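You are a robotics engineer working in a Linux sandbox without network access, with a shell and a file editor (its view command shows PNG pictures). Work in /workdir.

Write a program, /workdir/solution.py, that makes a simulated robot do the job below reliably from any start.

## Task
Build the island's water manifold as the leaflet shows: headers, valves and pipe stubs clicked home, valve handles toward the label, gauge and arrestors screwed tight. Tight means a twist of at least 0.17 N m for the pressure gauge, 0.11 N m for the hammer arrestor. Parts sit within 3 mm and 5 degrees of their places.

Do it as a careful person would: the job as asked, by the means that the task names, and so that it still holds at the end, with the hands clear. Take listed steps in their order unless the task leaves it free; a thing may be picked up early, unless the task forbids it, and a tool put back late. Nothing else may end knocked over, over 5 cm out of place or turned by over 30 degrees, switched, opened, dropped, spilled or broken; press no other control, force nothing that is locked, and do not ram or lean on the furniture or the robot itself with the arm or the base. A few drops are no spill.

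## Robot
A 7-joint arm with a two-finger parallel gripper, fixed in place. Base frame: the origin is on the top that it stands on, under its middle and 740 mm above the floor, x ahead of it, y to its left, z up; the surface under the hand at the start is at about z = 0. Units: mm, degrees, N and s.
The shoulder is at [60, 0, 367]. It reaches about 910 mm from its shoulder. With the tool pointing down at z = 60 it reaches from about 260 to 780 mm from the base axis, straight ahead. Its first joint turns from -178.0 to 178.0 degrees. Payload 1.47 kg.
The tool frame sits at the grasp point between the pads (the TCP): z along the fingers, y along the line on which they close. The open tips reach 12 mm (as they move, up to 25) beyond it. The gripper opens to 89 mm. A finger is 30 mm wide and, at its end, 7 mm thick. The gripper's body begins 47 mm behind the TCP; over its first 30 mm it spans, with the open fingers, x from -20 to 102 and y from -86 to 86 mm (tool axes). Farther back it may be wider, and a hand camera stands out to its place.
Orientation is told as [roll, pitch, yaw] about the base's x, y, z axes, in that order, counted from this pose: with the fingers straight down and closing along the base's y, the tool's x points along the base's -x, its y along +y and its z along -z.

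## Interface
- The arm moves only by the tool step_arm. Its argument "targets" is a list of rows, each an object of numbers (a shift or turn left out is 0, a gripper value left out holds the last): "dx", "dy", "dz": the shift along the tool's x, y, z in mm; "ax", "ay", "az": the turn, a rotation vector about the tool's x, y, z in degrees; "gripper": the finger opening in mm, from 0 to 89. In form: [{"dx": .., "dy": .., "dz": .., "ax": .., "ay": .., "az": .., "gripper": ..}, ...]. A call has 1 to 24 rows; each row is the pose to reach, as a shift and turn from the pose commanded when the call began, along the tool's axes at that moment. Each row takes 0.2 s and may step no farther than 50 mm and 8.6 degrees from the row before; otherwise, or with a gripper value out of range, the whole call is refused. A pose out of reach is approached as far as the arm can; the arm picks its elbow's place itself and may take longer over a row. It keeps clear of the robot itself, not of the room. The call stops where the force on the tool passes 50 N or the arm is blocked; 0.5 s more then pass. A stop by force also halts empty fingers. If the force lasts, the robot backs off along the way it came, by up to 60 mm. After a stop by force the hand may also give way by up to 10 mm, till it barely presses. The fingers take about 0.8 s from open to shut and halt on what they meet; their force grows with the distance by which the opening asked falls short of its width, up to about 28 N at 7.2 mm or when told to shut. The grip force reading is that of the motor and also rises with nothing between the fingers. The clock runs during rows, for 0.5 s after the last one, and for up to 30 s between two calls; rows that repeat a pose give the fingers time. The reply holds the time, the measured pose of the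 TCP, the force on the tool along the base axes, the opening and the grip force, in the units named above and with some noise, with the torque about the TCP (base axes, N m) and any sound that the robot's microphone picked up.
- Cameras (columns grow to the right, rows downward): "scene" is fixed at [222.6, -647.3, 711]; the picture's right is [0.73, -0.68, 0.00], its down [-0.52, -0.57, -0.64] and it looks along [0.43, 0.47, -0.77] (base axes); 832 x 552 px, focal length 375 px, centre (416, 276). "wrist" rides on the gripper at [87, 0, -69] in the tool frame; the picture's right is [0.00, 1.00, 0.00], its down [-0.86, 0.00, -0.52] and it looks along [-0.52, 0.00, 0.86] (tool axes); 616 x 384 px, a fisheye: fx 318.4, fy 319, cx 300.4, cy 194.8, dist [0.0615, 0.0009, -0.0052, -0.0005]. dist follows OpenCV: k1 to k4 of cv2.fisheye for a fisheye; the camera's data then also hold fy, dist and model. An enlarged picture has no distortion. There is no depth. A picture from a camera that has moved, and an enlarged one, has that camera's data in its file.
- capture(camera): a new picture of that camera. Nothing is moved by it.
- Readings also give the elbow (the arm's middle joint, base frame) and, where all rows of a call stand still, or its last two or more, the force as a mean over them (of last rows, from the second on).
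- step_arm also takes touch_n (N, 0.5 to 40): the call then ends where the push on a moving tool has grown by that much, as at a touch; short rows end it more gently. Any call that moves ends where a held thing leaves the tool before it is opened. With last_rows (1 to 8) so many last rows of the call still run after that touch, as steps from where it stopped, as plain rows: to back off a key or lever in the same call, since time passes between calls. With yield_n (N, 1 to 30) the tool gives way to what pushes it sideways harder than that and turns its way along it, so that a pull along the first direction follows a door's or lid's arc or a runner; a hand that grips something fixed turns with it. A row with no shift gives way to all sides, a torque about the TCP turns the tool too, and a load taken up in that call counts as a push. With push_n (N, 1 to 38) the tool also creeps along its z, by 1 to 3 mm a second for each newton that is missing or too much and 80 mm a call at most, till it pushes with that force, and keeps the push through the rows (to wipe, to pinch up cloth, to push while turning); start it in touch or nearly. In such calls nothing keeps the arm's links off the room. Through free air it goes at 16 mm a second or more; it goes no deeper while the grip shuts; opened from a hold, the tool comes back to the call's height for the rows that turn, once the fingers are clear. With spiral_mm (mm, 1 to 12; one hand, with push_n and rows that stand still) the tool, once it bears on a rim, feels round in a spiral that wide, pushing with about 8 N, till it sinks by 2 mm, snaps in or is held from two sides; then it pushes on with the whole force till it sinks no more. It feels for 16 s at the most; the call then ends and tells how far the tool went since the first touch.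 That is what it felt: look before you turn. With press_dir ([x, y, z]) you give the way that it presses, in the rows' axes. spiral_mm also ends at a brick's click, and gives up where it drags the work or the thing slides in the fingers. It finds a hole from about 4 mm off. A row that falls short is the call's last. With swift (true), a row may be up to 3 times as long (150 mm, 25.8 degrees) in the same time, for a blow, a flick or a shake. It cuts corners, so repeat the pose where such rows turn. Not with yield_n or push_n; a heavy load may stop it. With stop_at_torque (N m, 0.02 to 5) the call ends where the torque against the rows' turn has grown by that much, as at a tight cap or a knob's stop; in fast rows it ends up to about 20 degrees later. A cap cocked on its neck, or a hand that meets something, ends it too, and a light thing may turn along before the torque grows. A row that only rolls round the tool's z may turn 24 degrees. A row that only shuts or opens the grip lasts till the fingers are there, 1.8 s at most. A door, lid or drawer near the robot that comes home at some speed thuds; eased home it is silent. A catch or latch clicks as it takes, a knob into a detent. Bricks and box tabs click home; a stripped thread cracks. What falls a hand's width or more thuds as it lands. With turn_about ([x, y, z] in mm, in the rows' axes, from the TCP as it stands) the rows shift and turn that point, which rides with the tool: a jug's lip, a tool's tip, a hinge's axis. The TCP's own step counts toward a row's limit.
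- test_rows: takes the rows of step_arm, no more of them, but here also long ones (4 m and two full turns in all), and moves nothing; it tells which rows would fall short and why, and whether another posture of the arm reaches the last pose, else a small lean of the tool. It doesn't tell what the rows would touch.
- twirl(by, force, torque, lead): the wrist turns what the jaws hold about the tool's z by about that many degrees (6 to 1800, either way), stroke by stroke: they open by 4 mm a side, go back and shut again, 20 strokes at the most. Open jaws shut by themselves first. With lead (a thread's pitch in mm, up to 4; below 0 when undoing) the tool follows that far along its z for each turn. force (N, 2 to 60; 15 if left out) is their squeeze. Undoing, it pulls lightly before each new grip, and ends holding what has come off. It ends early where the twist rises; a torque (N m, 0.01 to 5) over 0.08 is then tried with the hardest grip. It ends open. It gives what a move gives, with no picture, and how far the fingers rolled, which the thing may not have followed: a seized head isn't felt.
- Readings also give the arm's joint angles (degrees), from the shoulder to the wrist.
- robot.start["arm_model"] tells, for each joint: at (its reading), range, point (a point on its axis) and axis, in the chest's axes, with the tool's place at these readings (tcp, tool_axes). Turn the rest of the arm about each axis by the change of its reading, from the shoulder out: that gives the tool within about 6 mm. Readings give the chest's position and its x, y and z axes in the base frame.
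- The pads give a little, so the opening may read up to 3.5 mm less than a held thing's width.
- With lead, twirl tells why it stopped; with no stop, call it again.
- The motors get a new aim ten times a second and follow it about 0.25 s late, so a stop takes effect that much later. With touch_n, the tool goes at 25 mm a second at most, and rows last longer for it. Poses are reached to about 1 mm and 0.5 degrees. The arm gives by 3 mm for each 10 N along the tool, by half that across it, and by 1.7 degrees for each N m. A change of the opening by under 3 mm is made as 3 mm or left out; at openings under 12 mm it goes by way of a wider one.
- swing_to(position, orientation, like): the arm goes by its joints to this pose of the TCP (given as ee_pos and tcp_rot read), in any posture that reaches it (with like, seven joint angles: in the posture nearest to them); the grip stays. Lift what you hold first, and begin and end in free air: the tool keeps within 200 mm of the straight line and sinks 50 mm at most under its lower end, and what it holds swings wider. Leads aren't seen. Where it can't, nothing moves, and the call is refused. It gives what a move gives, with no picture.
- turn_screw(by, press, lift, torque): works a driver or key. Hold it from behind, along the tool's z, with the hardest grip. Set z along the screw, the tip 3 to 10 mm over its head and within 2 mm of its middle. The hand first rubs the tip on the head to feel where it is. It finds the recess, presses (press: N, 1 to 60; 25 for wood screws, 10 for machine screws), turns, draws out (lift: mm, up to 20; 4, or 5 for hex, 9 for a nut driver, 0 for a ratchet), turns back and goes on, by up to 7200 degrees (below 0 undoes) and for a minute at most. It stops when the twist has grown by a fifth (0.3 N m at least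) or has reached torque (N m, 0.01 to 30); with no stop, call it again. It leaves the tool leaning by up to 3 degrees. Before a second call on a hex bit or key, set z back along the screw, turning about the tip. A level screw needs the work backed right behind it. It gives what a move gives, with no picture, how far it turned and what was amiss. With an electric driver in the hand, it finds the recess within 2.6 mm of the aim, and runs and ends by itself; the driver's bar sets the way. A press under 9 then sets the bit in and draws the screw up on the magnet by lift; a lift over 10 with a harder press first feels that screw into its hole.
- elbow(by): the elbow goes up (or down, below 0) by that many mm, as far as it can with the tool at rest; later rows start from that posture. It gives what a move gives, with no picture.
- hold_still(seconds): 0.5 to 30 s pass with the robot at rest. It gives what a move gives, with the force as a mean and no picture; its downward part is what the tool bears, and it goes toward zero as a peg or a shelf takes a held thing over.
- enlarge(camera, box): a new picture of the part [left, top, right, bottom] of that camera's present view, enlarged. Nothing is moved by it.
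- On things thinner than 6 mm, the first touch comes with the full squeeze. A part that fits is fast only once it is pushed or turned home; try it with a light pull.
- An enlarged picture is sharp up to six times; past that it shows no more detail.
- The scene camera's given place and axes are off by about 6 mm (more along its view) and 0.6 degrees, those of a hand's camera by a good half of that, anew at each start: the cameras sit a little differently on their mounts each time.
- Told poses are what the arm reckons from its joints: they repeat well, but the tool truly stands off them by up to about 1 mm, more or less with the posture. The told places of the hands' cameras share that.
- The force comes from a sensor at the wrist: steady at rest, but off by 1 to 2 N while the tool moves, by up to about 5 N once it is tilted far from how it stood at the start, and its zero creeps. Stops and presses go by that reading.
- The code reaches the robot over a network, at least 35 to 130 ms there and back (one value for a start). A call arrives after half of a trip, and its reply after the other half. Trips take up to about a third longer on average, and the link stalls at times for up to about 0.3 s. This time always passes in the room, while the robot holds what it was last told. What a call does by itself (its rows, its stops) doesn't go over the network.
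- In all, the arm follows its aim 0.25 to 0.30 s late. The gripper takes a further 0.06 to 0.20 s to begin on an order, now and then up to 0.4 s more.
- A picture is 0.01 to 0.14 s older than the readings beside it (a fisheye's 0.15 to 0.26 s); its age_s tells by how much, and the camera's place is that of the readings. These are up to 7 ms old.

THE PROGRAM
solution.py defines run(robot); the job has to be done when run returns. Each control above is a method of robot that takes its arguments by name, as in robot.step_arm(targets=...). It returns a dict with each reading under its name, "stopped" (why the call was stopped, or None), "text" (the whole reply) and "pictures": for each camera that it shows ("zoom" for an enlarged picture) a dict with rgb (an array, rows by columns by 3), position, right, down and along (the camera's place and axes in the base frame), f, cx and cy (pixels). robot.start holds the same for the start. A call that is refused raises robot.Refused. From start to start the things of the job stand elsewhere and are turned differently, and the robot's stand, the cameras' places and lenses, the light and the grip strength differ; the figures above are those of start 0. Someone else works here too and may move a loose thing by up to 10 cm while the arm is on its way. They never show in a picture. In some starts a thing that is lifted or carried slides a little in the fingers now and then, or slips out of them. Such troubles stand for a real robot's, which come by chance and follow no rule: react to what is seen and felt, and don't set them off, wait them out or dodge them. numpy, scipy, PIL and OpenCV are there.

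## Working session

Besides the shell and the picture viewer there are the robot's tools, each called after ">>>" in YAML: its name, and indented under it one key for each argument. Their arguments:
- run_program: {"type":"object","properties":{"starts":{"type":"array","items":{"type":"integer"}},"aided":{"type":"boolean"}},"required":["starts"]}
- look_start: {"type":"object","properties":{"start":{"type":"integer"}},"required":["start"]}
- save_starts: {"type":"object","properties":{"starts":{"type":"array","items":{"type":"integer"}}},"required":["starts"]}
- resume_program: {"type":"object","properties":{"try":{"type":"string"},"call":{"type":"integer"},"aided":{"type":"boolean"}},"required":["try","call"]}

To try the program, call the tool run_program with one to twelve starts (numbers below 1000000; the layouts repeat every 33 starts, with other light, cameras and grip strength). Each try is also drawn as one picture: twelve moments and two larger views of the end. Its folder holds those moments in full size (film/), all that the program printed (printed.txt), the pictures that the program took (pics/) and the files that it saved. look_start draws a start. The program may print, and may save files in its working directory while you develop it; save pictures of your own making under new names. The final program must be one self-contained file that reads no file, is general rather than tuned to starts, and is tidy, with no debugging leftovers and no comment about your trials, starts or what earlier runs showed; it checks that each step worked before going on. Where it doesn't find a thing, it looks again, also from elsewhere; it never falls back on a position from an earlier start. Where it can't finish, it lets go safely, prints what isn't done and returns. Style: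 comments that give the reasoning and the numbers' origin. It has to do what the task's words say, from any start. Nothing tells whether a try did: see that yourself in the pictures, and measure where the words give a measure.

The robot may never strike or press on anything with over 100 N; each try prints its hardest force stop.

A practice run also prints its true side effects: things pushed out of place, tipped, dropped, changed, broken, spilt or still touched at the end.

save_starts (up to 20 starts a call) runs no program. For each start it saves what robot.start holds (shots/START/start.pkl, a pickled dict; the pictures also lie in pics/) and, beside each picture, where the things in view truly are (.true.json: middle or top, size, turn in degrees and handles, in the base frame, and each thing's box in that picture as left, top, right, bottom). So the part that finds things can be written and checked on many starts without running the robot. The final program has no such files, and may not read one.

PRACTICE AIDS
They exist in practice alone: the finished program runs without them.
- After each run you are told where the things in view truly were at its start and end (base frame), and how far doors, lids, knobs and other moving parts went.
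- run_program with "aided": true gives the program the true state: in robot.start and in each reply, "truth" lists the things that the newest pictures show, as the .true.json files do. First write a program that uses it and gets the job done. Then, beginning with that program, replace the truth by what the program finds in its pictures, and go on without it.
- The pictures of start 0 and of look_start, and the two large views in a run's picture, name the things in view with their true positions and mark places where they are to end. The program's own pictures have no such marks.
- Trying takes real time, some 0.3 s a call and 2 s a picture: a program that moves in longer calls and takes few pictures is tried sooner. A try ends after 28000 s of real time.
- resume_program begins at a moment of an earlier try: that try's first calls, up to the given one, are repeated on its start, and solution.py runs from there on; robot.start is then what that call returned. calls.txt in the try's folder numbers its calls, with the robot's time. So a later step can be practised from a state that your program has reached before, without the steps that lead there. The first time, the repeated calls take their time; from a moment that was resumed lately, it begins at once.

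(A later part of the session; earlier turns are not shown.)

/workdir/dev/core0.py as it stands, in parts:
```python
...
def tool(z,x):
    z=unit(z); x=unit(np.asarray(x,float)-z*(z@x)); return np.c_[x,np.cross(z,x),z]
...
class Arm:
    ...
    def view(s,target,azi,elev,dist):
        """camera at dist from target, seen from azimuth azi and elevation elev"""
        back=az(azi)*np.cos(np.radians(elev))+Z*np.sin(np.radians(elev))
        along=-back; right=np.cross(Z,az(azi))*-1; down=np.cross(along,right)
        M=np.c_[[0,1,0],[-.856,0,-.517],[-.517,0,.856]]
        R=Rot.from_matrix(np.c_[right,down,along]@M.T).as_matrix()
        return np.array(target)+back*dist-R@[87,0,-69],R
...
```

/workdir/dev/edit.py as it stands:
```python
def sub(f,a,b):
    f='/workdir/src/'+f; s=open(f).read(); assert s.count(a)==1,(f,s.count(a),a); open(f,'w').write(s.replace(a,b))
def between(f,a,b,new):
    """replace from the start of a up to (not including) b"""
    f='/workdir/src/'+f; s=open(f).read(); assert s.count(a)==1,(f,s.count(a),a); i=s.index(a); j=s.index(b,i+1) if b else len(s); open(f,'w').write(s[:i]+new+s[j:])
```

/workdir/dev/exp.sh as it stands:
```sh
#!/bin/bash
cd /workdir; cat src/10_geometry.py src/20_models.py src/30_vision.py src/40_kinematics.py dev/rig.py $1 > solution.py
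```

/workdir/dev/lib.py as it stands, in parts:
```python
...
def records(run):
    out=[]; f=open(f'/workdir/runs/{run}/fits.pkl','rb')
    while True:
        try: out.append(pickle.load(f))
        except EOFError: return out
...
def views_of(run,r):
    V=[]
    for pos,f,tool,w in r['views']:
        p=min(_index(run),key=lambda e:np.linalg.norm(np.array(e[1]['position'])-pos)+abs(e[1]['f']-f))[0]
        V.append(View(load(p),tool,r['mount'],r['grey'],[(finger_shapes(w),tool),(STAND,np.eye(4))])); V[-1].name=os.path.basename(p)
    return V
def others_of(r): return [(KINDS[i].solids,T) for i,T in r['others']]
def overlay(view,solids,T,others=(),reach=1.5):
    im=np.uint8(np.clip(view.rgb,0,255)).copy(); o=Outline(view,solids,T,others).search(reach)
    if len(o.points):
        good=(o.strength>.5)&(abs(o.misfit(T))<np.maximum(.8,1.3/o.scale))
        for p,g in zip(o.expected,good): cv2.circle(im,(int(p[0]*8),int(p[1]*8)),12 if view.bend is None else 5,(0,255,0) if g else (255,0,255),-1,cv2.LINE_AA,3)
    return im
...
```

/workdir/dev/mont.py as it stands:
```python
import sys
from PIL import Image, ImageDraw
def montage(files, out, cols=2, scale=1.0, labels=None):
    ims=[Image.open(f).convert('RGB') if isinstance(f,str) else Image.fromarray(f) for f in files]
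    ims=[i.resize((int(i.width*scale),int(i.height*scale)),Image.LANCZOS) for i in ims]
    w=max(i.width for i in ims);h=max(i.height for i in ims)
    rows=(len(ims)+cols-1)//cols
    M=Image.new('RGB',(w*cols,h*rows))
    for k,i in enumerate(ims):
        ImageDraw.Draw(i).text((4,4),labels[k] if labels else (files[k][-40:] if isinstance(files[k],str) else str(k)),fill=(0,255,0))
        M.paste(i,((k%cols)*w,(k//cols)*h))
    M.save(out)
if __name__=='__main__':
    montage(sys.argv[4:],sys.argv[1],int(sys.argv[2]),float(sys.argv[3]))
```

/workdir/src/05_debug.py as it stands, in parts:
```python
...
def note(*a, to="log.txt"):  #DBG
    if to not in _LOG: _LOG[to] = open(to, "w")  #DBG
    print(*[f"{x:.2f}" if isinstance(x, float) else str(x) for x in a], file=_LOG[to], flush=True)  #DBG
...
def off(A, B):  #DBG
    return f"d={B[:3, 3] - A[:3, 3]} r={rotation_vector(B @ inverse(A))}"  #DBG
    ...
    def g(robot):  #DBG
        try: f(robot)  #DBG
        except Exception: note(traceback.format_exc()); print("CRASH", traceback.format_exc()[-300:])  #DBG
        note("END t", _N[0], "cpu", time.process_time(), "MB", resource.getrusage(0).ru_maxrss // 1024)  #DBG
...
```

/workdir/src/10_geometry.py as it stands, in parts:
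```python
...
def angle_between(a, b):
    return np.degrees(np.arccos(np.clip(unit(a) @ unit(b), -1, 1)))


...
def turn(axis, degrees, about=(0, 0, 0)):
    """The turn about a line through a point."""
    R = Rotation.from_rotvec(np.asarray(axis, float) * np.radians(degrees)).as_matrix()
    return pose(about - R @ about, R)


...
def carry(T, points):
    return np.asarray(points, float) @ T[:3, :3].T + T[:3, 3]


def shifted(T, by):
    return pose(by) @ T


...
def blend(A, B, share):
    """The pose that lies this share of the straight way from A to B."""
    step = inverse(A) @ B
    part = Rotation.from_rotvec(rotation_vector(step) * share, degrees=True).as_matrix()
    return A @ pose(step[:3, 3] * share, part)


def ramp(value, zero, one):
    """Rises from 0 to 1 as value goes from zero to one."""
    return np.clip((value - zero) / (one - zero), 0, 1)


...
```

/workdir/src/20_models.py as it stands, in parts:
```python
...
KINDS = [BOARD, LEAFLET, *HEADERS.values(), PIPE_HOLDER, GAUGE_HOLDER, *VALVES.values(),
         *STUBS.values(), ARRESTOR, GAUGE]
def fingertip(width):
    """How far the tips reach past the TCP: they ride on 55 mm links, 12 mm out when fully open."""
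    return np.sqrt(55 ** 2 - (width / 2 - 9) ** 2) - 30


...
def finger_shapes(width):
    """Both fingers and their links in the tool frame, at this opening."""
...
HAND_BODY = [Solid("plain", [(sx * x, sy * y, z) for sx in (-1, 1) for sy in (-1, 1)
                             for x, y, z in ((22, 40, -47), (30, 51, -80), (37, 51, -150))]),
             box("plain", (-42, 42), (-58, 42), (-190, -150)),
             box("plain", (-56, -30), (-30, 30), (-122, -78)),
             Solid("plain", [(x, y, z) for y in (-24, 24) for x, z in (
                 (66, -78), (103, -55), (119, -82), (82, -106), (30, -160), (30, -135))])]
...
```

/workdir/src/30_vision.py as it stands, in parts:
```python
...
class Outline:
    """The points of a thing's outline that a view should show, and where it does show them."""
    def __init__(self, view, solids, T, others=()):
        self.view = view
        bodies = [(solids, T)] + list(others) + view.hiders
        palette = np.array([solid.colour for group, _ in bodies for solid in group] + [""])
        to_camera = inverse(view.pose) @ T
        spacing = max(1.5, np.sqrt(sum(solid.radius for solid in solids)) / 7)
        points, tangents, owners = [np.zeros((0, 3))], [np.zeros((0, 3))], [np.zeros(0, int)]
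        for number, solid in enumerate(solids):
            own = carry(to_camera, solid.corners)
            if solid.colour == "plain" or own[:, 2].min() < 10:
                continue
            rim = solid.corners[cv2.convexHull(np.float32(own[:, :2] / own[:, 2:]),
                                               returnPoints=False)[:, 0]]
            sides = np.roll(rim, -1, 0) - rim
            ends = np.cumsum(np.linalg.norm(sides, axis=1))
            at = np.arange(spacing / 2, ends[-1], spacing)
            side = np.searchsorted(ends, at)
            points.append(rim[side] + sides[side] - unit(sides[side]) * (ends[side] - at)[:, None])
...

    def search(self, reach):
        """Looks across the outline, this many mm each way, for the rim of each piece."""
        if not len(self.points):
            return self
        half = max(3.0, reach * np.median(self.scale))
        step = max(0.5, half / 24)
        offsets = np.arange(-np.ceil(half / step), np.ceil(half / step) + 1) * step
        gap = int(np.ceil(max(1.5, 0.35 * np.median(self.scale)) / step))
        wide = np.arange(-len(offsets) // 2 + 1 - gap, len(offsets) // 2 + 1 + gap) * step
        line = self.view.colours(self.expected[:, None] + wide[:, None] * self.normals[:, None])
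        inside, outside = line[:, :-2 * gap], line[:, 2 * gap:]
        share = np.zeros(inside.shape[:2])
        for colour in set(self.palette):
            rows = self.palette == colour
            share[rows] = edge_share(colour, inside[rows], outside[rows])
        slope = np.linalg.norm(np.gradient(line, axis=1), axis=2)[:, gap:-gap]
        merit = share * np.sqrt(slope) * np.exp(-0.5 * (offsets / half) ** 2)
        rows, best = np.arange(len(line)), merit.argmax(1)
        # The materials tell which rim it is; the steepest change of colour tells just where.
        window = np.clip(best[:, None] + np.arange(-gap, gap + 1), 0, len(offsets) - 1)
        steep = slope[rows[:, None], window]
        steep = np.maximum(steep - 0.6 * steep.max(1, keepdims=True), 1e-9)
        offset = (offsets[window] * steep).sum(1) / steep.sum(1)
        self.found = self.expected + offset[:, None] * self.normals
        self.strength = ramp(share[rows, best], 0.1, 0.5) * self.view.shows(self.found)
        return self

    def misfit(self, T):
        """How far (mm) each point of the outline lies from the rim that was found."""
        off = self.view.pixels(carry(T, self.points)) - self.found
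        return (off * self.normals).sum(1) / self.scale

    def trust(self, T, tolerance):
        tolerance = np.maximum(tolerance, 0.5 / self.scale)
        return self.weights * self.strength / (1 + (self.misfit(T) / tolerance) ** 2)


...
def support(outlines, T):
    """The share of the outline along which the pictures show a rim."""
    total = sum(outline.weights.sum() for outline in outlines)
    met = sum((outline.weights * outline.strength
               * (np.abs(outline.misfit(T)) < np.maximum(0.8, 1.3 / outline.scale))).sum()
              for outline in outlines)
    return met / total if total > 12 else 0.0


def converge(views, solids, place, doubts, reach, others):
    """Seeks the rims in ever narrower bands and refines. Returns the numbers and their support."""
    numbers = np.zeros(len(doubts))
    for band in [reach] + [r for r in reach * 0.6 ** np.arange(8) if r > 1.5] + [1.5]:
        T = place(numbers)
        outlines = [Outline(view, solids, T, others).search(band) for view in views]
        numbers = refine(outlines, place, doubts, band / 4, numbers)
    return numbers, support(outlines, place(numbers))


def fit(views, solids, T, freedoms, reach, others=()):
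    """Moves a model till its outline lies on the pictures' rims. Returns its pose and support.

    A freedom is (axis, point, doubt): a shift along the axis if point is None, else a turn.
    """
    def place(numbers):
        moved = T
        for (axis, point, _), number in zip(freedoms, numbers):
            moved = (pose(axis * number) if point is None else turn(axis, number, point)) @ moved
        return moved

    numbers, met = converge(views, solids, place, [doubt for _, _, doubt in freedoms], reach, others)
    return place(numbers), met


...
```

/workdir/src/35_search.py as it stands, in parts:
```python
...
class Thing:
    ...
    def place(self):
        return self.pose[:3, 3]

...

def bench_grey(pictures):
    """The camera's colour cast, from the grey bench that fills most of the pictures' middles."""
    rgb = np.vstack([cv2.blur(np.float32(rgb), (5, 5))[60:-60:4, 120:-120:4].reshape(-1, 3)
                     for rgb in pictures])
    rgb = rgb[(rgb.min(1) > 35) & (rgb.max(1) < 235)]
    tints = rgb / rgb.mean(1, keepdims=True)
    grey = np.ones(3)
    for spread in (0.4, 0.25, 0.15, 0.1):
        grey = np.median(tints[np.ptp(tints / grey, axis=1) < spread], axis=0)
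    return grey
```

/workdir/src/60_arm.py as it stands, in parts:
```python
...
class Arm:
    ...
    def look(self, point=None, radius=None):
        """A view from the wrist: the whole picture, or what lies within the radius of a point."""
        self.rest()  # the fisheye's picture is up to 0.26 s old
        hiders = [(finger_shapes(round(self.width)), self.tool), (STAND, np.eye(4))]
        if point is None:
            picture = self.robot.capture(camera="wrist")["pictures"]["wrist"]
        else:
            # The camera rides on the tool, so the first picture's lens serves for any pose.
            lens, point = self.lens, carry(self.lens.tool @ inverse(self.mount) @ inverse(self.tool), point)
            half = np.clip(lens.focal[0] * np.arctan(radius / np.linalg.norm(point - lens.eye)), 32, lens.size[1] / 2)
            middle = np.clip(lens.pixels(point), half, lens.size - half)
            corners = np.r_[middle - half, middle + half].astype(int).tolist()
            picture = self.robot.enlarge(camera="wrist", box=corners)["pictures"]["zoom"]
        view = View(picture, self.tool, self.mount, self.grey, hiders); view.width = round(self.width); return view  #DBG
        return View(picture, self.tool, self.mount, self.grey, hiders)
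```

View /tmp/a.png

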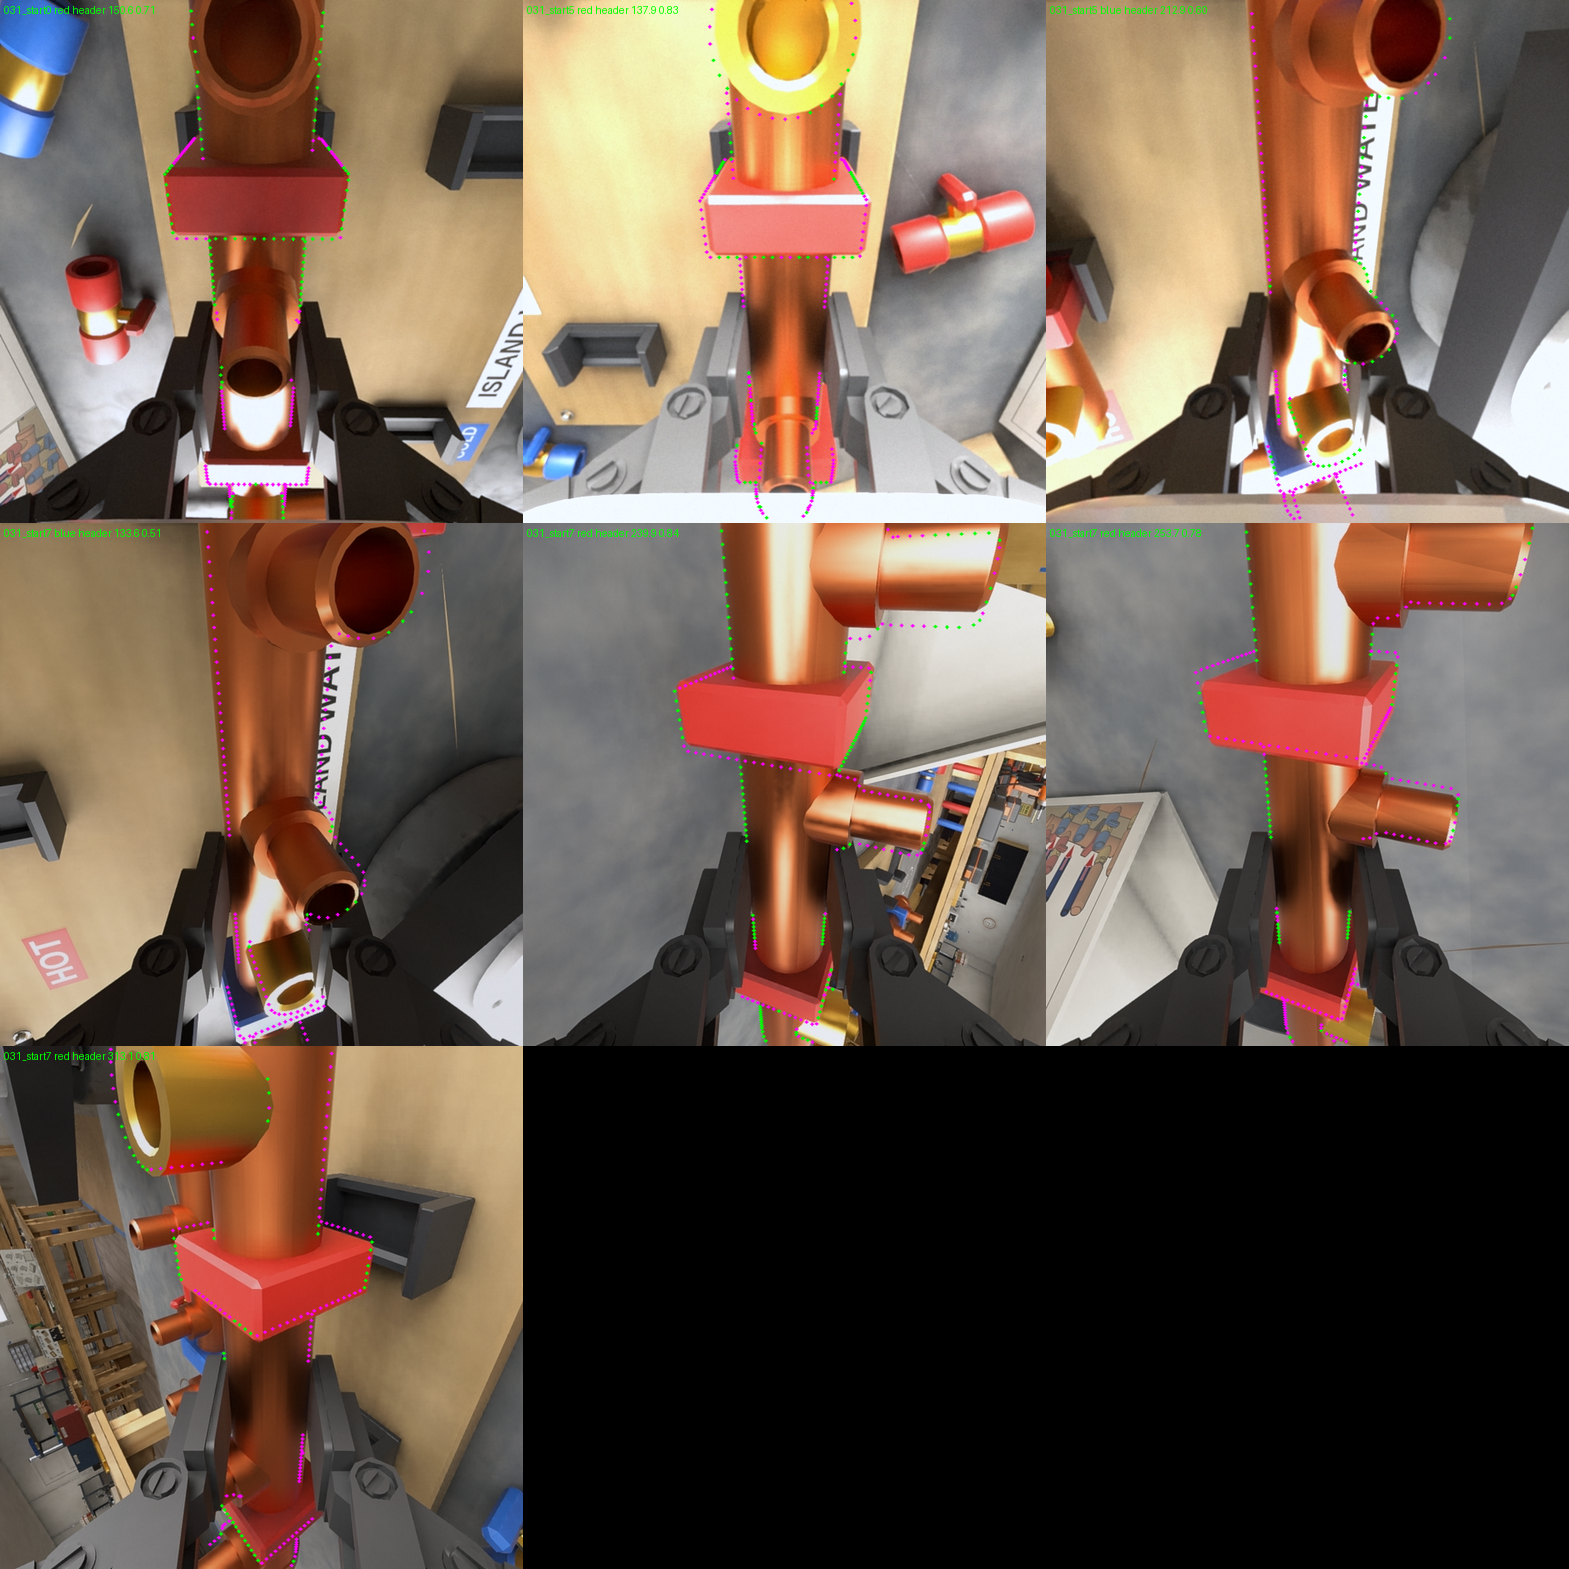

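```bash
cd /workdir && dev/py - <<'E'
from edit import *
sub('30_vision.py','''        slope = np.linalg.norm(np.gradient(line, axis=1), axis=2)[:, gap:-gap]
''','''        if lenient:
            # In glare or deep shade a material loses its colour, but its rim still shows as a change.
            change = np.linalg.norm(inside - outside, axis=2) / (inside + outside + 20).mean(2)
            share = np.maximum(share, 0.3 * ramp(change, 0.08, 0.25))
        slope = np.linalg.norm(np.gradient(line, axis=1), axis=2)[:, gap:-gap]
''')
sub('30_vision.py','def search(self, reach):','def search(self, reach, lenient=False):')
sub('30_vision.py','''    def trust(self, T, tolerance):''','''    def matched(self, T):
        """How many of the outline's points have a rim at their place."""
        return (self.weights * self.strength * (np.abs(self.misfit(T)) < np.maximum(0.8, 1.3 / self.scale))).sum()

    def trust(self, T, tolerance):''')
between('30_vision.py','    met = sum((outline.weights * outline.strength','def converge','''    return sum(outline.matched(T) for outline in outlines) / total if total > 12 else 0.0


''')
sub('30_vision.py','def converge(views, solids, place, doubts, reach, others):','def converge(views, solids, place, doubts, reach, others, lenient=False):')
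sub('30_vision.py','others).search(band) for view','others).search(band, lenient) for view')
sub('30_vision.py','def fit(views, solids, T, freedoms, reach, others=()):','def fit(views, solids, T, freedoms, reach, others=(), lenient=False):')
sub('30_vision.py','in freedoms], reach, others)','in freedoms], reach, others, lenient)')
sub('30_vision.py','own[:, 2].min() < 10:','own[:, 2].min() < 25:  # the picture cuts off what is nearer')
sub('60_arm.py','hiders = [(finger_shapes(round(self.width)), self.tool)','hiders = [(finger_shapes(round(self.width)) + HAND_BODY[:1], self.tool)')
sub('35_search.py','def bench_grey','''def refit_held(view, kind, T, width, others):
    """The pose of a part in the fingers that should be at T, or None if it can't be made out.

    Between the pads it can slide, tip about the closing line, and roll about its own axis.
    """
    across, closing, along = view.tool[:3, :3].T
    pads = carry(view.tool, Z * (fingertip(width) - 8))
    axis = T[:3, 0 if kind.name == "header" else 2]

    def attempt(start, slack):
        freedoms = [(across, None, slack), (along, None, slack), (closing, None, 0.4),
                    (closing, pads, 1.5 * slack), (across, pads, 0.3), (along, pads, 0.3)]
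        rolling = [] if kind.round else [(start[:3, 0 if kind.name == "header" else 2], start[:3, 3], slack)]
        fitted, share = fit([view], kind.solids, start, freedoms + rolling, 2.5 * slack, others, LEN)
        # Poses are compared by length of rim, since one that hides half of the part has a high share.
        return Outline(view, kind.solids, fitted, others).search(1.5, LEN).matched(fitted), share, fitted

    length, share, fitted = attempt(T, 1)
    note("  hold", kind, "still", length, share, off(T, fitted))  #DBG
    if share < GOOD:
        starts = [turn(closing, tip, pads) @ shifted(T, axis * slide)
                  for tip, slide in itertools.product((0, -12, 12, -26, 26), (0, -8, 8))]
        slid = max((attempt(start, 3) for start in starts), key=lambda entry: entry[0])
        note("  hold", kind, "slid", *slid[:2], off(T, slid[2]))  #DBG
        if slid[0] > GAIN * length:
            length, share, fitted = slid
    if share < 0.4:
        return None
    # The picture and the plan of the grasp are each good to about 0.7 mm.
    moved = np.linalg.norm(carry(fitted, kind.corners) - carry(T, kind.corners), axis=1).mean()
    return blend(T, fitted, 0.5 + 0.5 * ramp(moved, 1.5, 3.5))


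LEN, GOOD, GAIN = True, 0.72, 1.2
def bench_grey''')
E
sed -i 's/\[(finger_shapes(w),tool),(STAND,np.eye(4))\])); V/[(finger_shapes(w)+HAND_BODY[:1],tool),(STAND,np.eye(4))])); V/' dev/lib.py
cat > dev/hold.py <<'E'
import lib
from lib import *
lib.note=lambda *a,**k:None
runs=sys.argv[2:]; lib.LEN=bool(int(sys.argv[1]))
rng=np.random.default_rng(0)
def err(k,A,B):
    tip=(0,0,0) if k.name=='header' else (0,0,k.corners[:,2].min()*np.sign(A[2,2]))
    a=0 if k.name=='header' else 2
    d=carry(B,tip)-carry(A,tip); ax=A[:3,2]; dz=d@ax
    return np.linalg.norm(d-dz*ax),dz,angle_between(A[:3,a],B[:3,a])
N=[];S=[]
for run in runs:
    for r in [r for r in records(run) if r['tag']=='hold']:
        v=views_of(run,r)[0]; k=KINDS[r['kind']]; T=r['T']; w=r['width']
        F=refit_held(v,k,T,w,others_of(r)); e=(99,99,99) if F is None else err(k,T,F); N.append(e); s=''
        pads=carry(v.tool,Z*(fingertip(w)-8))
        for j in range(2):
            tip=rng.uniform(-1,1)*(4 if k.name=='header' else 20); sl=rng.normal(0,3,2)
            P=turn(v.tool[:3,1],tip,pads)@shifted(T,v.tool[:3,0]*sl[0]+v.tool[:3,2]*sl[1])
            G=refit_held(v,k,P,w,others_of(r)); g=(99,99,99) if G is None else err(k,T,G); S.append(g)
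            if g[0]>2.5 or g[2]>4: s+=f' | slip {np.array(err(k,T,P)).round(1)} -> {np.array(g).round(1)}'
        if s or e[0]>1.5 or e[2]>2.5: print(run,r['t'],k,np.array(e).round(1),s)
N=np.abs(N);S=np.abs(S);print(len(N),'still: median',np.median(N,0),'90%',np.percentile(N,90,0),' slid: median',np.median(S,0),'bad',((S[:,0]>2.5)|(S[:,2]>4)).mean())
E
export OMP_NUM_THREADS=1 OPENBLAS_NUM_THREADS=1
(time dev/py dev/hold.py 0 031_start0 031_start5 031_start7 > /tmp/h0.txt 2>&1) 2>&1 | grep real & dev/py dev/hold.py 1 031_start0 031_start5 031_start7 > /tmp/h1.txt 2>&1; wait; cat /tmp/h0.txt; echo; cat /tmp/h1.txt
```

```text
real	2m11.562s
031_start0 150.6 red header [ 2.6 -3.3  3.8] 
031_start0 218.1 blue header [ 0.1 -0.3  0.5]  | slip [3.4 0.6 0.9] -> [3.4 0.1 1.2]
031_start0 657.1 red valve [0.7 0.7 0.2]  | slip [ 6.  -1.1  8. ] -> [3.  1.3 1.1]
031_start0 730.8 red valve [ 6.  -5.3  2.6]  | slip [2.3 1.8 4.6] -> [ 7.6 -3.3  5.9] | slip [18.1  4.6 19.2] -> [ 8.5 -5.5  5.7]
031_start0 851.4 red stub [ 0.2 -0.2  0.1]  | slip [9.2 1.1 7.5] -> [9.4 0.7 7.5]
031_start0 908.4 red stub [0.2 0.1 0.1]  | slip [11.7 -3.8  5.7] -> [ 5.5 -2.7  1.8]
031_start5 212.9 blue header [ 0.4 -0.   0.1]  | slip [ 3.6 -2.2  3.3] -> [ 3.4 -0.1  3.4]
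031_start5 282.3 gauge [ 1.1 -0.1  2.5]  | slip [ 4.7 -1.4  6.6] -> [ 4.2 -0.8  5.8]
031_start5 393.1 arrestor [0.1 0.1 0.1]  | slip [ 4.6 -0.4  3.2] -> [3.9 0.1 2.9]
031_start5 547.0 arrestor [0.5 0.6 0.2]  | slip [14.1 -0.8 12. ] -> [2.9 1.2 1.7]
031_start5 668.3 red valve [ 0.1 -0.1  0. ]  | slip [ 8.  -0.7  2.4] -> [ 2.7 -0.4  5.2]
031_start5 845.3 blue valve [ 0.2 -0.2  0. ]  | slip [11.4  7.3 10.3] -> [2.9 2.7 5.6] | slip [ 7.5  1.2 11.4] -> [3.3 6.4 8.2]
031_start5 996.5 blue valve [ 0.1 -0.1  0.2]  | slip [10.   2.7  8.4] -> [3.4 0.4 4.4] | slip [13.1 -1.8  9.2] -> [3.6 1.6 5.3]
031_start5 1632.1 blue stub [ 2.7 -0.1  1.7]  | slip [18.9 -0.8 17.2] -> [11.2 -8.6  4.3] | slip [21.7 -1.1 17.3] -> [10.6 -7.9  5.5]
031_start5 1679.4 red stub [ 0.2 -0.   0.1]  | slip [26.1  3.5 18.6] -> [5.6 0.6 3.8]
031_start5 1734.5 red stub [ 0.1 -0.1  0.1]  | slip [19.3  1.7 15. ] -> [ 3.8 -0.   3.1] | slip [0.4 3.1 2.2] -> [19.4  0.2 19.3]
031_start5 1832.3 blue stub [ 1.1 -0.2  0.7]  | slip [11.5 -3.2  8.5] -> [ 3.5 -2.1  1. ] | slip [ 8.3 -4.6  5.1] -> [ 8.6 -8.5  4.9]
031_start5 1891.6 blue stub [ 1.4 -0.2  1. ]  | slip [ 5.2 -1.3  2.1] -> [ 4.4 -1.5  2.5] | slip [17.5  0.6 14.2] -> [ 3.7 -1.7  1.1]
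031_start5 1955.6 blue stub [ 1.  -0.2  0.7]  | slip [21.3  3.7 18.3] -> [ 2.8 -1.4  1.6] | slip [16.5  4.5 13.2] -> [ 2.7 -1.5  0.6]
031_start5 2016.4 blue stub [ 1.2 -0.2  0.8]  | slip [21.9  3.3 16.9] -> [ 3.6 -2.   0.8] | slip [8.7 1.1 8.1] -> [ 3.7 -2.   0.7]
031_start5 2076.9 blue stub [ 1.  -0.2  0.7]  | slip [19.2  2.6 14.6] -> [ 2.6 -1.6  0. ] | slip [10.8  1.4  2.8] -> [ 4.5 -3.7  1.5]
031_start5 2137.3 blue stub [ 1.1 -0.2  0.7]  | slip [12.4  2.3 11. ] -> [ 3.  -1.7  0.2] | slip [18.1  2.1 14.5] -> [ 3.  -1.8  0.4]
031_start5 2188.5 blue stub [ 0.7 -0.1  0.5]  | slip [ 4.7 -4.3  6.2] -> [ 4.9 -4.3  6.4]
031_start7 133.6 blue header [1.  0.5 0.2]  | slip [3.8 6.1 2. ] -> [2.5 1.7 1.4]
031_start7 380.4 gauge [3.6 1.7 2.1]  | slip [7.4 0.1 7.2] -> [3.5 1.9 1.6] | slip [ 6.4  5.8 12.2] -> [3.9 1.8 2.4]
031_start7 489.4 arrestor [ 0.5 -0.4  0.2]  | slip [22.2  0.2 18.5] -> [ 4.4 -0.7  2.5]
031_start7 728.1 blue valve [3.  6.2 7.6]  | slip [14.   3.6 16.6] -> [2.9 7.1 8.2] | slip [11.2  8.7 17.2] -> [3.  6.8 8. ]
031_start7 1087.6 blue valve [ 0.2 -0.5  0.2]  | slip [2.7 1.2 0.1] -> [3.  0.5 0.4] | slip [ 9.  -3.6  7.3] -> [ 3.1 -0.6  3.5]
031_start7 1498.7 red valve [ 0.5 -1.1  0.1]  | slip [0.8 5.1 0.4] -> [ 4.3 -2.4  4.6]
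031_start7 1601.0 red valve [ 0.3 -0.3  0. ]  | slip [ 7.4 -0.   0. ] -> [ 7.3 -0.2  0. ]
031_start7 1718.1 blue stub [0.7 0.  0.2]  | slip [22.4  5.1 15.1] -> [5.3 0.4 2.9]
031_start7 1798.0 blue stub [ 0.6 -0.2  0.2]  | slip [11.3 -4.8 11.9] -> [11.3 -4.7 11.8]
031_start7 1866.6 red stub [31.1  7.1 24.9]  | slip [ 5.  -2.2  3.7] -> [19.7  3.1 14.8] | slip [16.5  6.3 14.1] -> [32.1  6.8 28.6]
031_start7 1903.4 red stub [20.7 -0.9 13.5]  | slip [24.8 -1.  12.8] -> [18.4  1.5 14.5] | slip [7. 4. 3.] -> [20.4 -0.5 13.4]
031_start7 1953.3 red stub [ 1.3 -0.3  0.6]  | slip [0.3 2.2 0.1] -> [ 7.3 -3.3  2.7] | slip [ 3.  -1.4  1. ] -> [22.1  5.  16.6]
031_start7 1993.0 red stub [ 2.  -9.3  1.5]  | slip [20.4  6.6 16.2] -> [99 99 99]
031_start7 2045.8 red stub [ 0.7 -0.5  0.1]  | slip [ 0.3 -2.   3.5] -> [ 1.5 -6.2  4.6]
031_start7 2104.5 red stub [ 0.4 -0.3  0.1]  | slip [ 6.9 -1.4  7.4] -> [ 7.2 -1.6  7.4] | slip [5.  4.  3.3] -> [ 3.1 -1.6  3. ]
031_start7 2159.4 blue stub [ 0.4 -0.4  0.1]  | slip [ 7.3 -1.7  2.8] -> [4.9 0.1 5.6] | slip [ 5.3 -1.5 12.5] -> [19.2 -2.1 22.8]
51 still: median [0.6 0.2 0.2] 90% [2.7 1.7 2.5]  slid: median [2.8 1.4 1.8] bad 0.5588235294117647

031_start0 218.1 blue header [ 0.1 -0.4  0.5]  | slip [3.4 0.6 0.9] -> [3.4 0.3 1. ] | slip [ 1.7 -1.6  3.5] -> [ 5.  -0.6  1.5]
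031_start0 657.1 red valve [0.7 0.7 0.2]  | slip [ 6.  -1.1  8. ] -> [3.1 1.2 1.1]
031_start0 730.8 red valve [ 8.  -4.   6.4]  | slip [2.3 1.8 4.6] -> [99 99 99] | slip [18.1  4.6 19.2] -> [ 8.3 -5.3  5.9]
031_start0 851.4 red stub [ 0.2 -0.2  0.1]  | slip [9.2 1.1 7.5] -> [9.3 0.7 7.5] | slip [12.4 -0.   8.9] -> [ 3.7 -4.2  5.3]
031_start0 908.4 red stub [0.2 0.1 0.1]  | slip [11.7 -3.8  5.7] -> [ 5.5 -2.7  1.8]
031_start5 212.9 blue header [0.4 0.  0.2]  | slip [ 3.6 -2.2  3.3] -> [ 3.7 -0.   3.4]
031_start5 282.3 gauge [3.6 2.1 1.6]  | slip [ 4.7 -1.4  6.6] -> [ 4.2 -0.8  5.8] | slip [ 6.1  3.9 11.9] -> [3.1 2.2 1. ]
031_start5 393.1 arrestor [0.1 0.1 0.1]  | slip [ 4.6 -0.4  3.2] -> [3.9 0.1 2.9]
031_start5 547.0 arrestor [0.5 0.6 0.2]  | slip [14.1 -0.8 12. ] -> [2.7 1.2 1.5]
031_start5 668.3 red valve [ 0.1 -0.1  0. ]  | slip [ 8.  -0.7  2.4] -> [ 2.7 -0.4  5.2]
031_start5 1540.7 blue stub [ 0.4 -0.1  0.3]  | slip [7.4 1.6 4.6] -> [7.1 1.3 4.4]
031_start5 1632.1 blue stub [ 2.7 -0.1  1.8]  | slip [18.9 -0.8 17.2] -> [ 6.2 -2.5  0.9] | slip [21.7 -1.1 17.3] -> [10.5 -7.8  5.5]
031_start5 1679.4 red stub [ 0.2 -0.   0.1]  | slip [26.1  3.5 18.6] -> [4.9 0.4 3.6]
031_start5 1734.5 red stub [ 0.1 -0.1  0.1]  | slip [19.3  1.7 15. ] -> [ 3.4 -0.   2.9]
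031_start5 1832.3 blue stub [ 1.1 -0.3  0.7]  | slip [11.5 -3.2  8.5] -> [ 3.5 -2.1  1. ] | slip [ 8.3 -4.6  5.1] -> [ 8.6 -8.5  4.9]
031_start5 1891.6 blue stub [ 1.4 -0.2  1. ]  | slip [ 5.2 -1.3  2.1] -> [ 4.5 -1.6  2.5] | slip [17.5  0.6 14.2] -> [ 3.7 -1.7  1.1]
031_start5 1955.6 blue stub [ 1.  -0.3  0.7]  | slip [21.3  3.7 18.3] -> [ 2.8 -1.4  1.6] | slip [16.5  4.5 13.2] -> [ 2.8 -1.6  0.7]
031_start5 2016.4 blue stub [ 1.2 -0.2  0.8]  | slip [21.9  3.3 16.9] -> [ 3.7 -2.   0.8] | slip [8.7 1.1 8.1] -> [ 3.7 -2.1  0.8]
031_start5 2076.9 blue stub [ 1.  -0.3  0.7]  | slip [19.2  2.6 14.6] -> [ 2.6 -1.6  0. ] | slip [10.8  1.4  2.8] -> [ 4.4 -3.7  1.6]
031_start5 2137.3 blue stub [ 1.1 -0.2  0.7]  | slip [12.4  2.3 11. ] -> [ 3.  -1.7  0.2] | slip [18.1  2.1 14.5] -> [ 3.  -1.9  0.4]
031_start5 2188.5 blue stub [ 0.7 -0.2  0.5]  | slip [ 4.7 -4.3  6.2] -> [ 4.9 -4.3  6.4]
031_start7 253.7 red header [0.9 0.2 0.1]  | slip [ 4.2 -1.4  0.5] -> [ 3.1 -0.4  0.4]
031_start7 380.4 gauge [3.7 1.8 2. ]  | slip [7.4 0.1 7.2] -> [3.4 1.8 1.9] | slip [ 6.4  5.8 12.2] -> [4.  1.8 2. ]
031_start7 489.4 arrestor [ 0.5 -0.4  0.2]  | slip [22.2  0.2 18.5] -> [ 4.4 -0.7  2.5]
031_start7 728.1 blue valve [ 0.5 -0.2  0.1]  | slip [14.   3.6 16.6] -> [ 6.3 -4.6  7.3]
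031_start7 1087.6 blue valve [ 0.2 -0.5  0.2]  | slip [2.7 1.2 0.1] -> [ 2.9 -0.7  3.8]
031_start7 1498.7 red valve [ 0.5 -1.1  0.1]  | slip [0.8 5.1 0.4] -> [ 4.1 -2.4  4.4]
031_start7 1601.0 red valve [ 0.1 -0.3  0. ]  | slip [ 7.4 -0.   0. ] -> [ 7.1 -0.2  0. ]
031_start7 1718.1 blue stub [0.7 0.  0.2]  | slip [22.4  5.1 15.1] -> [4.5 0.4 2.5]
031_start7 1798.0 blue stub [ 0.6 -0.2  0.2]  | slip [11.3 -4.8 11.9] -> [11.2 -4.7 11.8]
031_start7 1866.6 red stub [31.7  7.4 25.3]  | slip [ 5.  -2.2  3.7] -> [19.7  3.1 14.8] | slip [16.5  6.3 14.1] -> [32.1  6.9 28.6]
031_start7 1903.4 red stub [20.7 -0.9 13.5]  | slip [24.8 -1.  12.8] -> [16.5  4.1 15.8] | slip [7. 4. 3.] -> [20.4 -0.5 13.4]
031_start7 1953.3 red stub [ 0.5 -0.   0.1]  | slip [0.3 2.2 0.1] -> [ 6.8 -3.3  2.4] | slip [ 3.  -1.4  1. ] -> [22.1  5.  16.6]
031_start7 1993.0 red stub [ 2.1 -9.4  1.6]  | slip [20.4  6.6 16.2] -> [99 99 99]
031_start7 2045.8 red stub [ 0.7 -0.5  0.1]  | slip [ 0.3 -2.   3.5] -> [ 1.5 -6.2  4.6]
031_start7 2104.5 red stub [ 0.4 -0.3  0.1]  | slip [ 6.9 -1.4  7.4] -> [ 7.2 -1.6  7.4] | slip [5.  4.  3.3] -> [ 3.1 -1.6  3. ]
031_start7 2159.4 blue stub [ 0.4 -0.4  0.1]  | slip [ 7.3 -1.7  2.8] -> [4.9 0.1 5.6] | slip [ 5.3 -1.5 12.5] -> [19.2 -2.1 22.9]
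51 still: median [0.5 0.2 0.2] 90% [2.7 1.1 1.6]  slid: median [2.7 1.5 1.5] bad 0.5294117647058824
```

```bash
cd /workdir && dev/lg 031_start7 | sed -n '/^plan red stub/,$p' | grep -v -e '  push \[' -e '  pick' -e "'snap'" | awk '/  hold/{n++; if(n>2) next} !/  hold/{n=0} {print}' | head -44 | cut -c1-125; cat > /tmp/t3.py <<'E'
from lib import *
ims=[];lab=[]
for run,ts in (('031_start7',(1866,1903,1993,380)),('031_start0',(730,851)),('031_start5',(1632,1832))):
    R=[r for r in records(run) if r['tag']=='hold']
    for t in ts:
        r=min(R,key=lambda r:abs(r['t']-t)); v=views_of(run,r)[0]; k=KINDS[r['kind']]
        ims.append(overlay(v,k.solids,r['T'],others_of(r))); lab.append(f"{run} {k} {r['t']} {r['met']:.2f}")
montage(ims,'/tmp/a.png',4,0.6,lab)
E
dev/py /tmp/t3.py
```

```text
plan red stub [ 659.7 -192.5   48. ] 0.54 t 1831.40
  gripped 15.70 of 16 aim [ 0.4  0.2 -0.5] F [0.7 0.  0.1] tilt 0.01 open 22
  hold red stub 1 0 0.28 tool d [0.8 0.3 0.7] r [-0.2  0.2  0. ]
  hold red stub 3 0 0.27 tool d [2.1 0.3 0.5] r [-0.2  1.2  0. ]
  insert red stub h 20.70 of 20 F [-0.2 -0.   0.4] d=[ 0.8 -0.  20.7] r=[-0.4 -0.2  0.2] tilt 13.22
  spiralled h 18.20 F [-1.5 -0.1  7.7] d=[ 1.3 -0.9 18.2] r=[ 0.2 -0.6 -0.2]
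SETBACK red stub the red stub does not find its way in t 1893.00
  hold red stub 1 0 0.50 tool d [-0.7  0.1  0.4] r [-0.1 -0.6  0. ]
  hold red stub 3 0 0.99 tool d [-9.1 -0.1  2.3] r [  0.1 -14.   -0. ]
  set down red stub [ 428.7 -277.8   39.7] short by -0.10 [ 0.7  0.  -0.4]
plan red stub [ 711.6 -107.    48. ] 0.64 t 1924.20
  gripped 15.70 of 16 aim [-0.  -0.1  0.1] F [0.6 0.  0. ] tilt 0.00 open 22
  hold red stub 1 0 0.40 tool d [-0.3 -0.6  0.1] r [ 0.4 -0.1  0. ]
  hold red stub 3 0 0.55 tool d [-4.5 -0.5  1.4] r [ 0.4 -4.4  0. ]
  insert red stub h 18.70 of 20 F [-0.7  0.1  0. ] d=[ 0.5  0.5 18.7] r=[0.2 0.  0. ] tilt 4.38
  spiralled h 16.20 F [-0.9 -0.4  7.5] d=[ 0.9  0.2 16.2] r=[ 0.1 -0.6 -0.4]
SETBACK red stub the red stub does not find its way in t 1976.50
  hold red stub 1 0 0.21 tool d [ 1.   0.7 -0.7] r [-0.6  1.9 -0.1]
  hold red stub 3 0 0.31 tool d [ 0.9  0.6 -1.6] r [-0.5  3.4 -0. ]
  set down red stub [ 280.2 -256.6   39.7] short by -0.38 [ 0.7  0.1 -0.7]
plan red stub [ 428.5 -276.    40. ] 0.17 t 2012.90
  gripped 15.70 of 16 aim [ 0.1  0.1 -0.4] F [ 0.7  0.2 -0.4] tilt 0.01 open 22
  hold red stub 1 0 0.96 tool d [1.4 0.3 1.3] r [-0.2  0.3  0. ]
  insert red stub h 4.50 of 20 F [ 0.4 -0.9 -0.1] d=[ 0.3 -0.1  4.5] r=[-0.   0.1 -0.3] tilt 0.33
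  pushed h -0.30 d=[ 2.   0.8 -0.3] r=[ 0.3 -0.7 -0.3] 1
  measure red stub 1 0.98 d=[ 1.8  0.7 -0.6] r=[-0.1  0.7  0. ]
DONE red stub t 2070.30 cpu 214.42
plan red stub [ 280.9 -254.    40. ] 0.18 t 2077.50
  gripped 15.70 of 16 aim [ 0.3 -0.3 -0.5] F [0.7 0.2 0.2] tilt 0.01 open 22
  hold red stub 1 0 0.96 tool d [0.3 0.6 0.6] r [-0.4 -0.1 -0. ]
  insert red stub h 4.42 of 20 F [ 0.2  0.1 -0.2] d=[-0.5 -0.1  4.4] r=[0.1 0.2 0.1] tilt 0.45
  pushed h 0.02 d=[ 0.6 -0.1  0. ] r=[ 0.1 -0.3  0.1] 1
  measure red stub 1 0.99 d=[ 0.4 -0.2 -0.2] r=[-0.   0.2 -0. ]
DONE red stub t 2125.90 cpu 216.83
plan blue stub [ 685.4 -149.6   48. ] 0.67 t 2132.00
  gripped 15.70 of 16 aim [-0.3 -0.3 -0.7] F [ 0.5  0.2 -0.1] tilt 0.00 open 22
  hold blue stub 1 0 0.85 tool d [ 0.5 -0.4  1. ] r [ 0.2 -0.1 -0. ]
  insert blue stub h 4.02 of 20 F [-0.   0.3  0.1] d=[-0.3 -0.4  4. ] r=[-0.  -0.2 -0.3] tilt 0.26
  pushed h -0.68 d=[ 1.1 -1.1 -0.7] r=[ 0.  -0.4 -0.2] 1
  measure blue stub 1 0.99 d=[ 0.3  0.2 -0.6] r=[-0.1  0.1 -0. ]
DONE blue stub t 2185.60 cpu 220.18
END t 2185.60 cpu 220.18 MB 467
```

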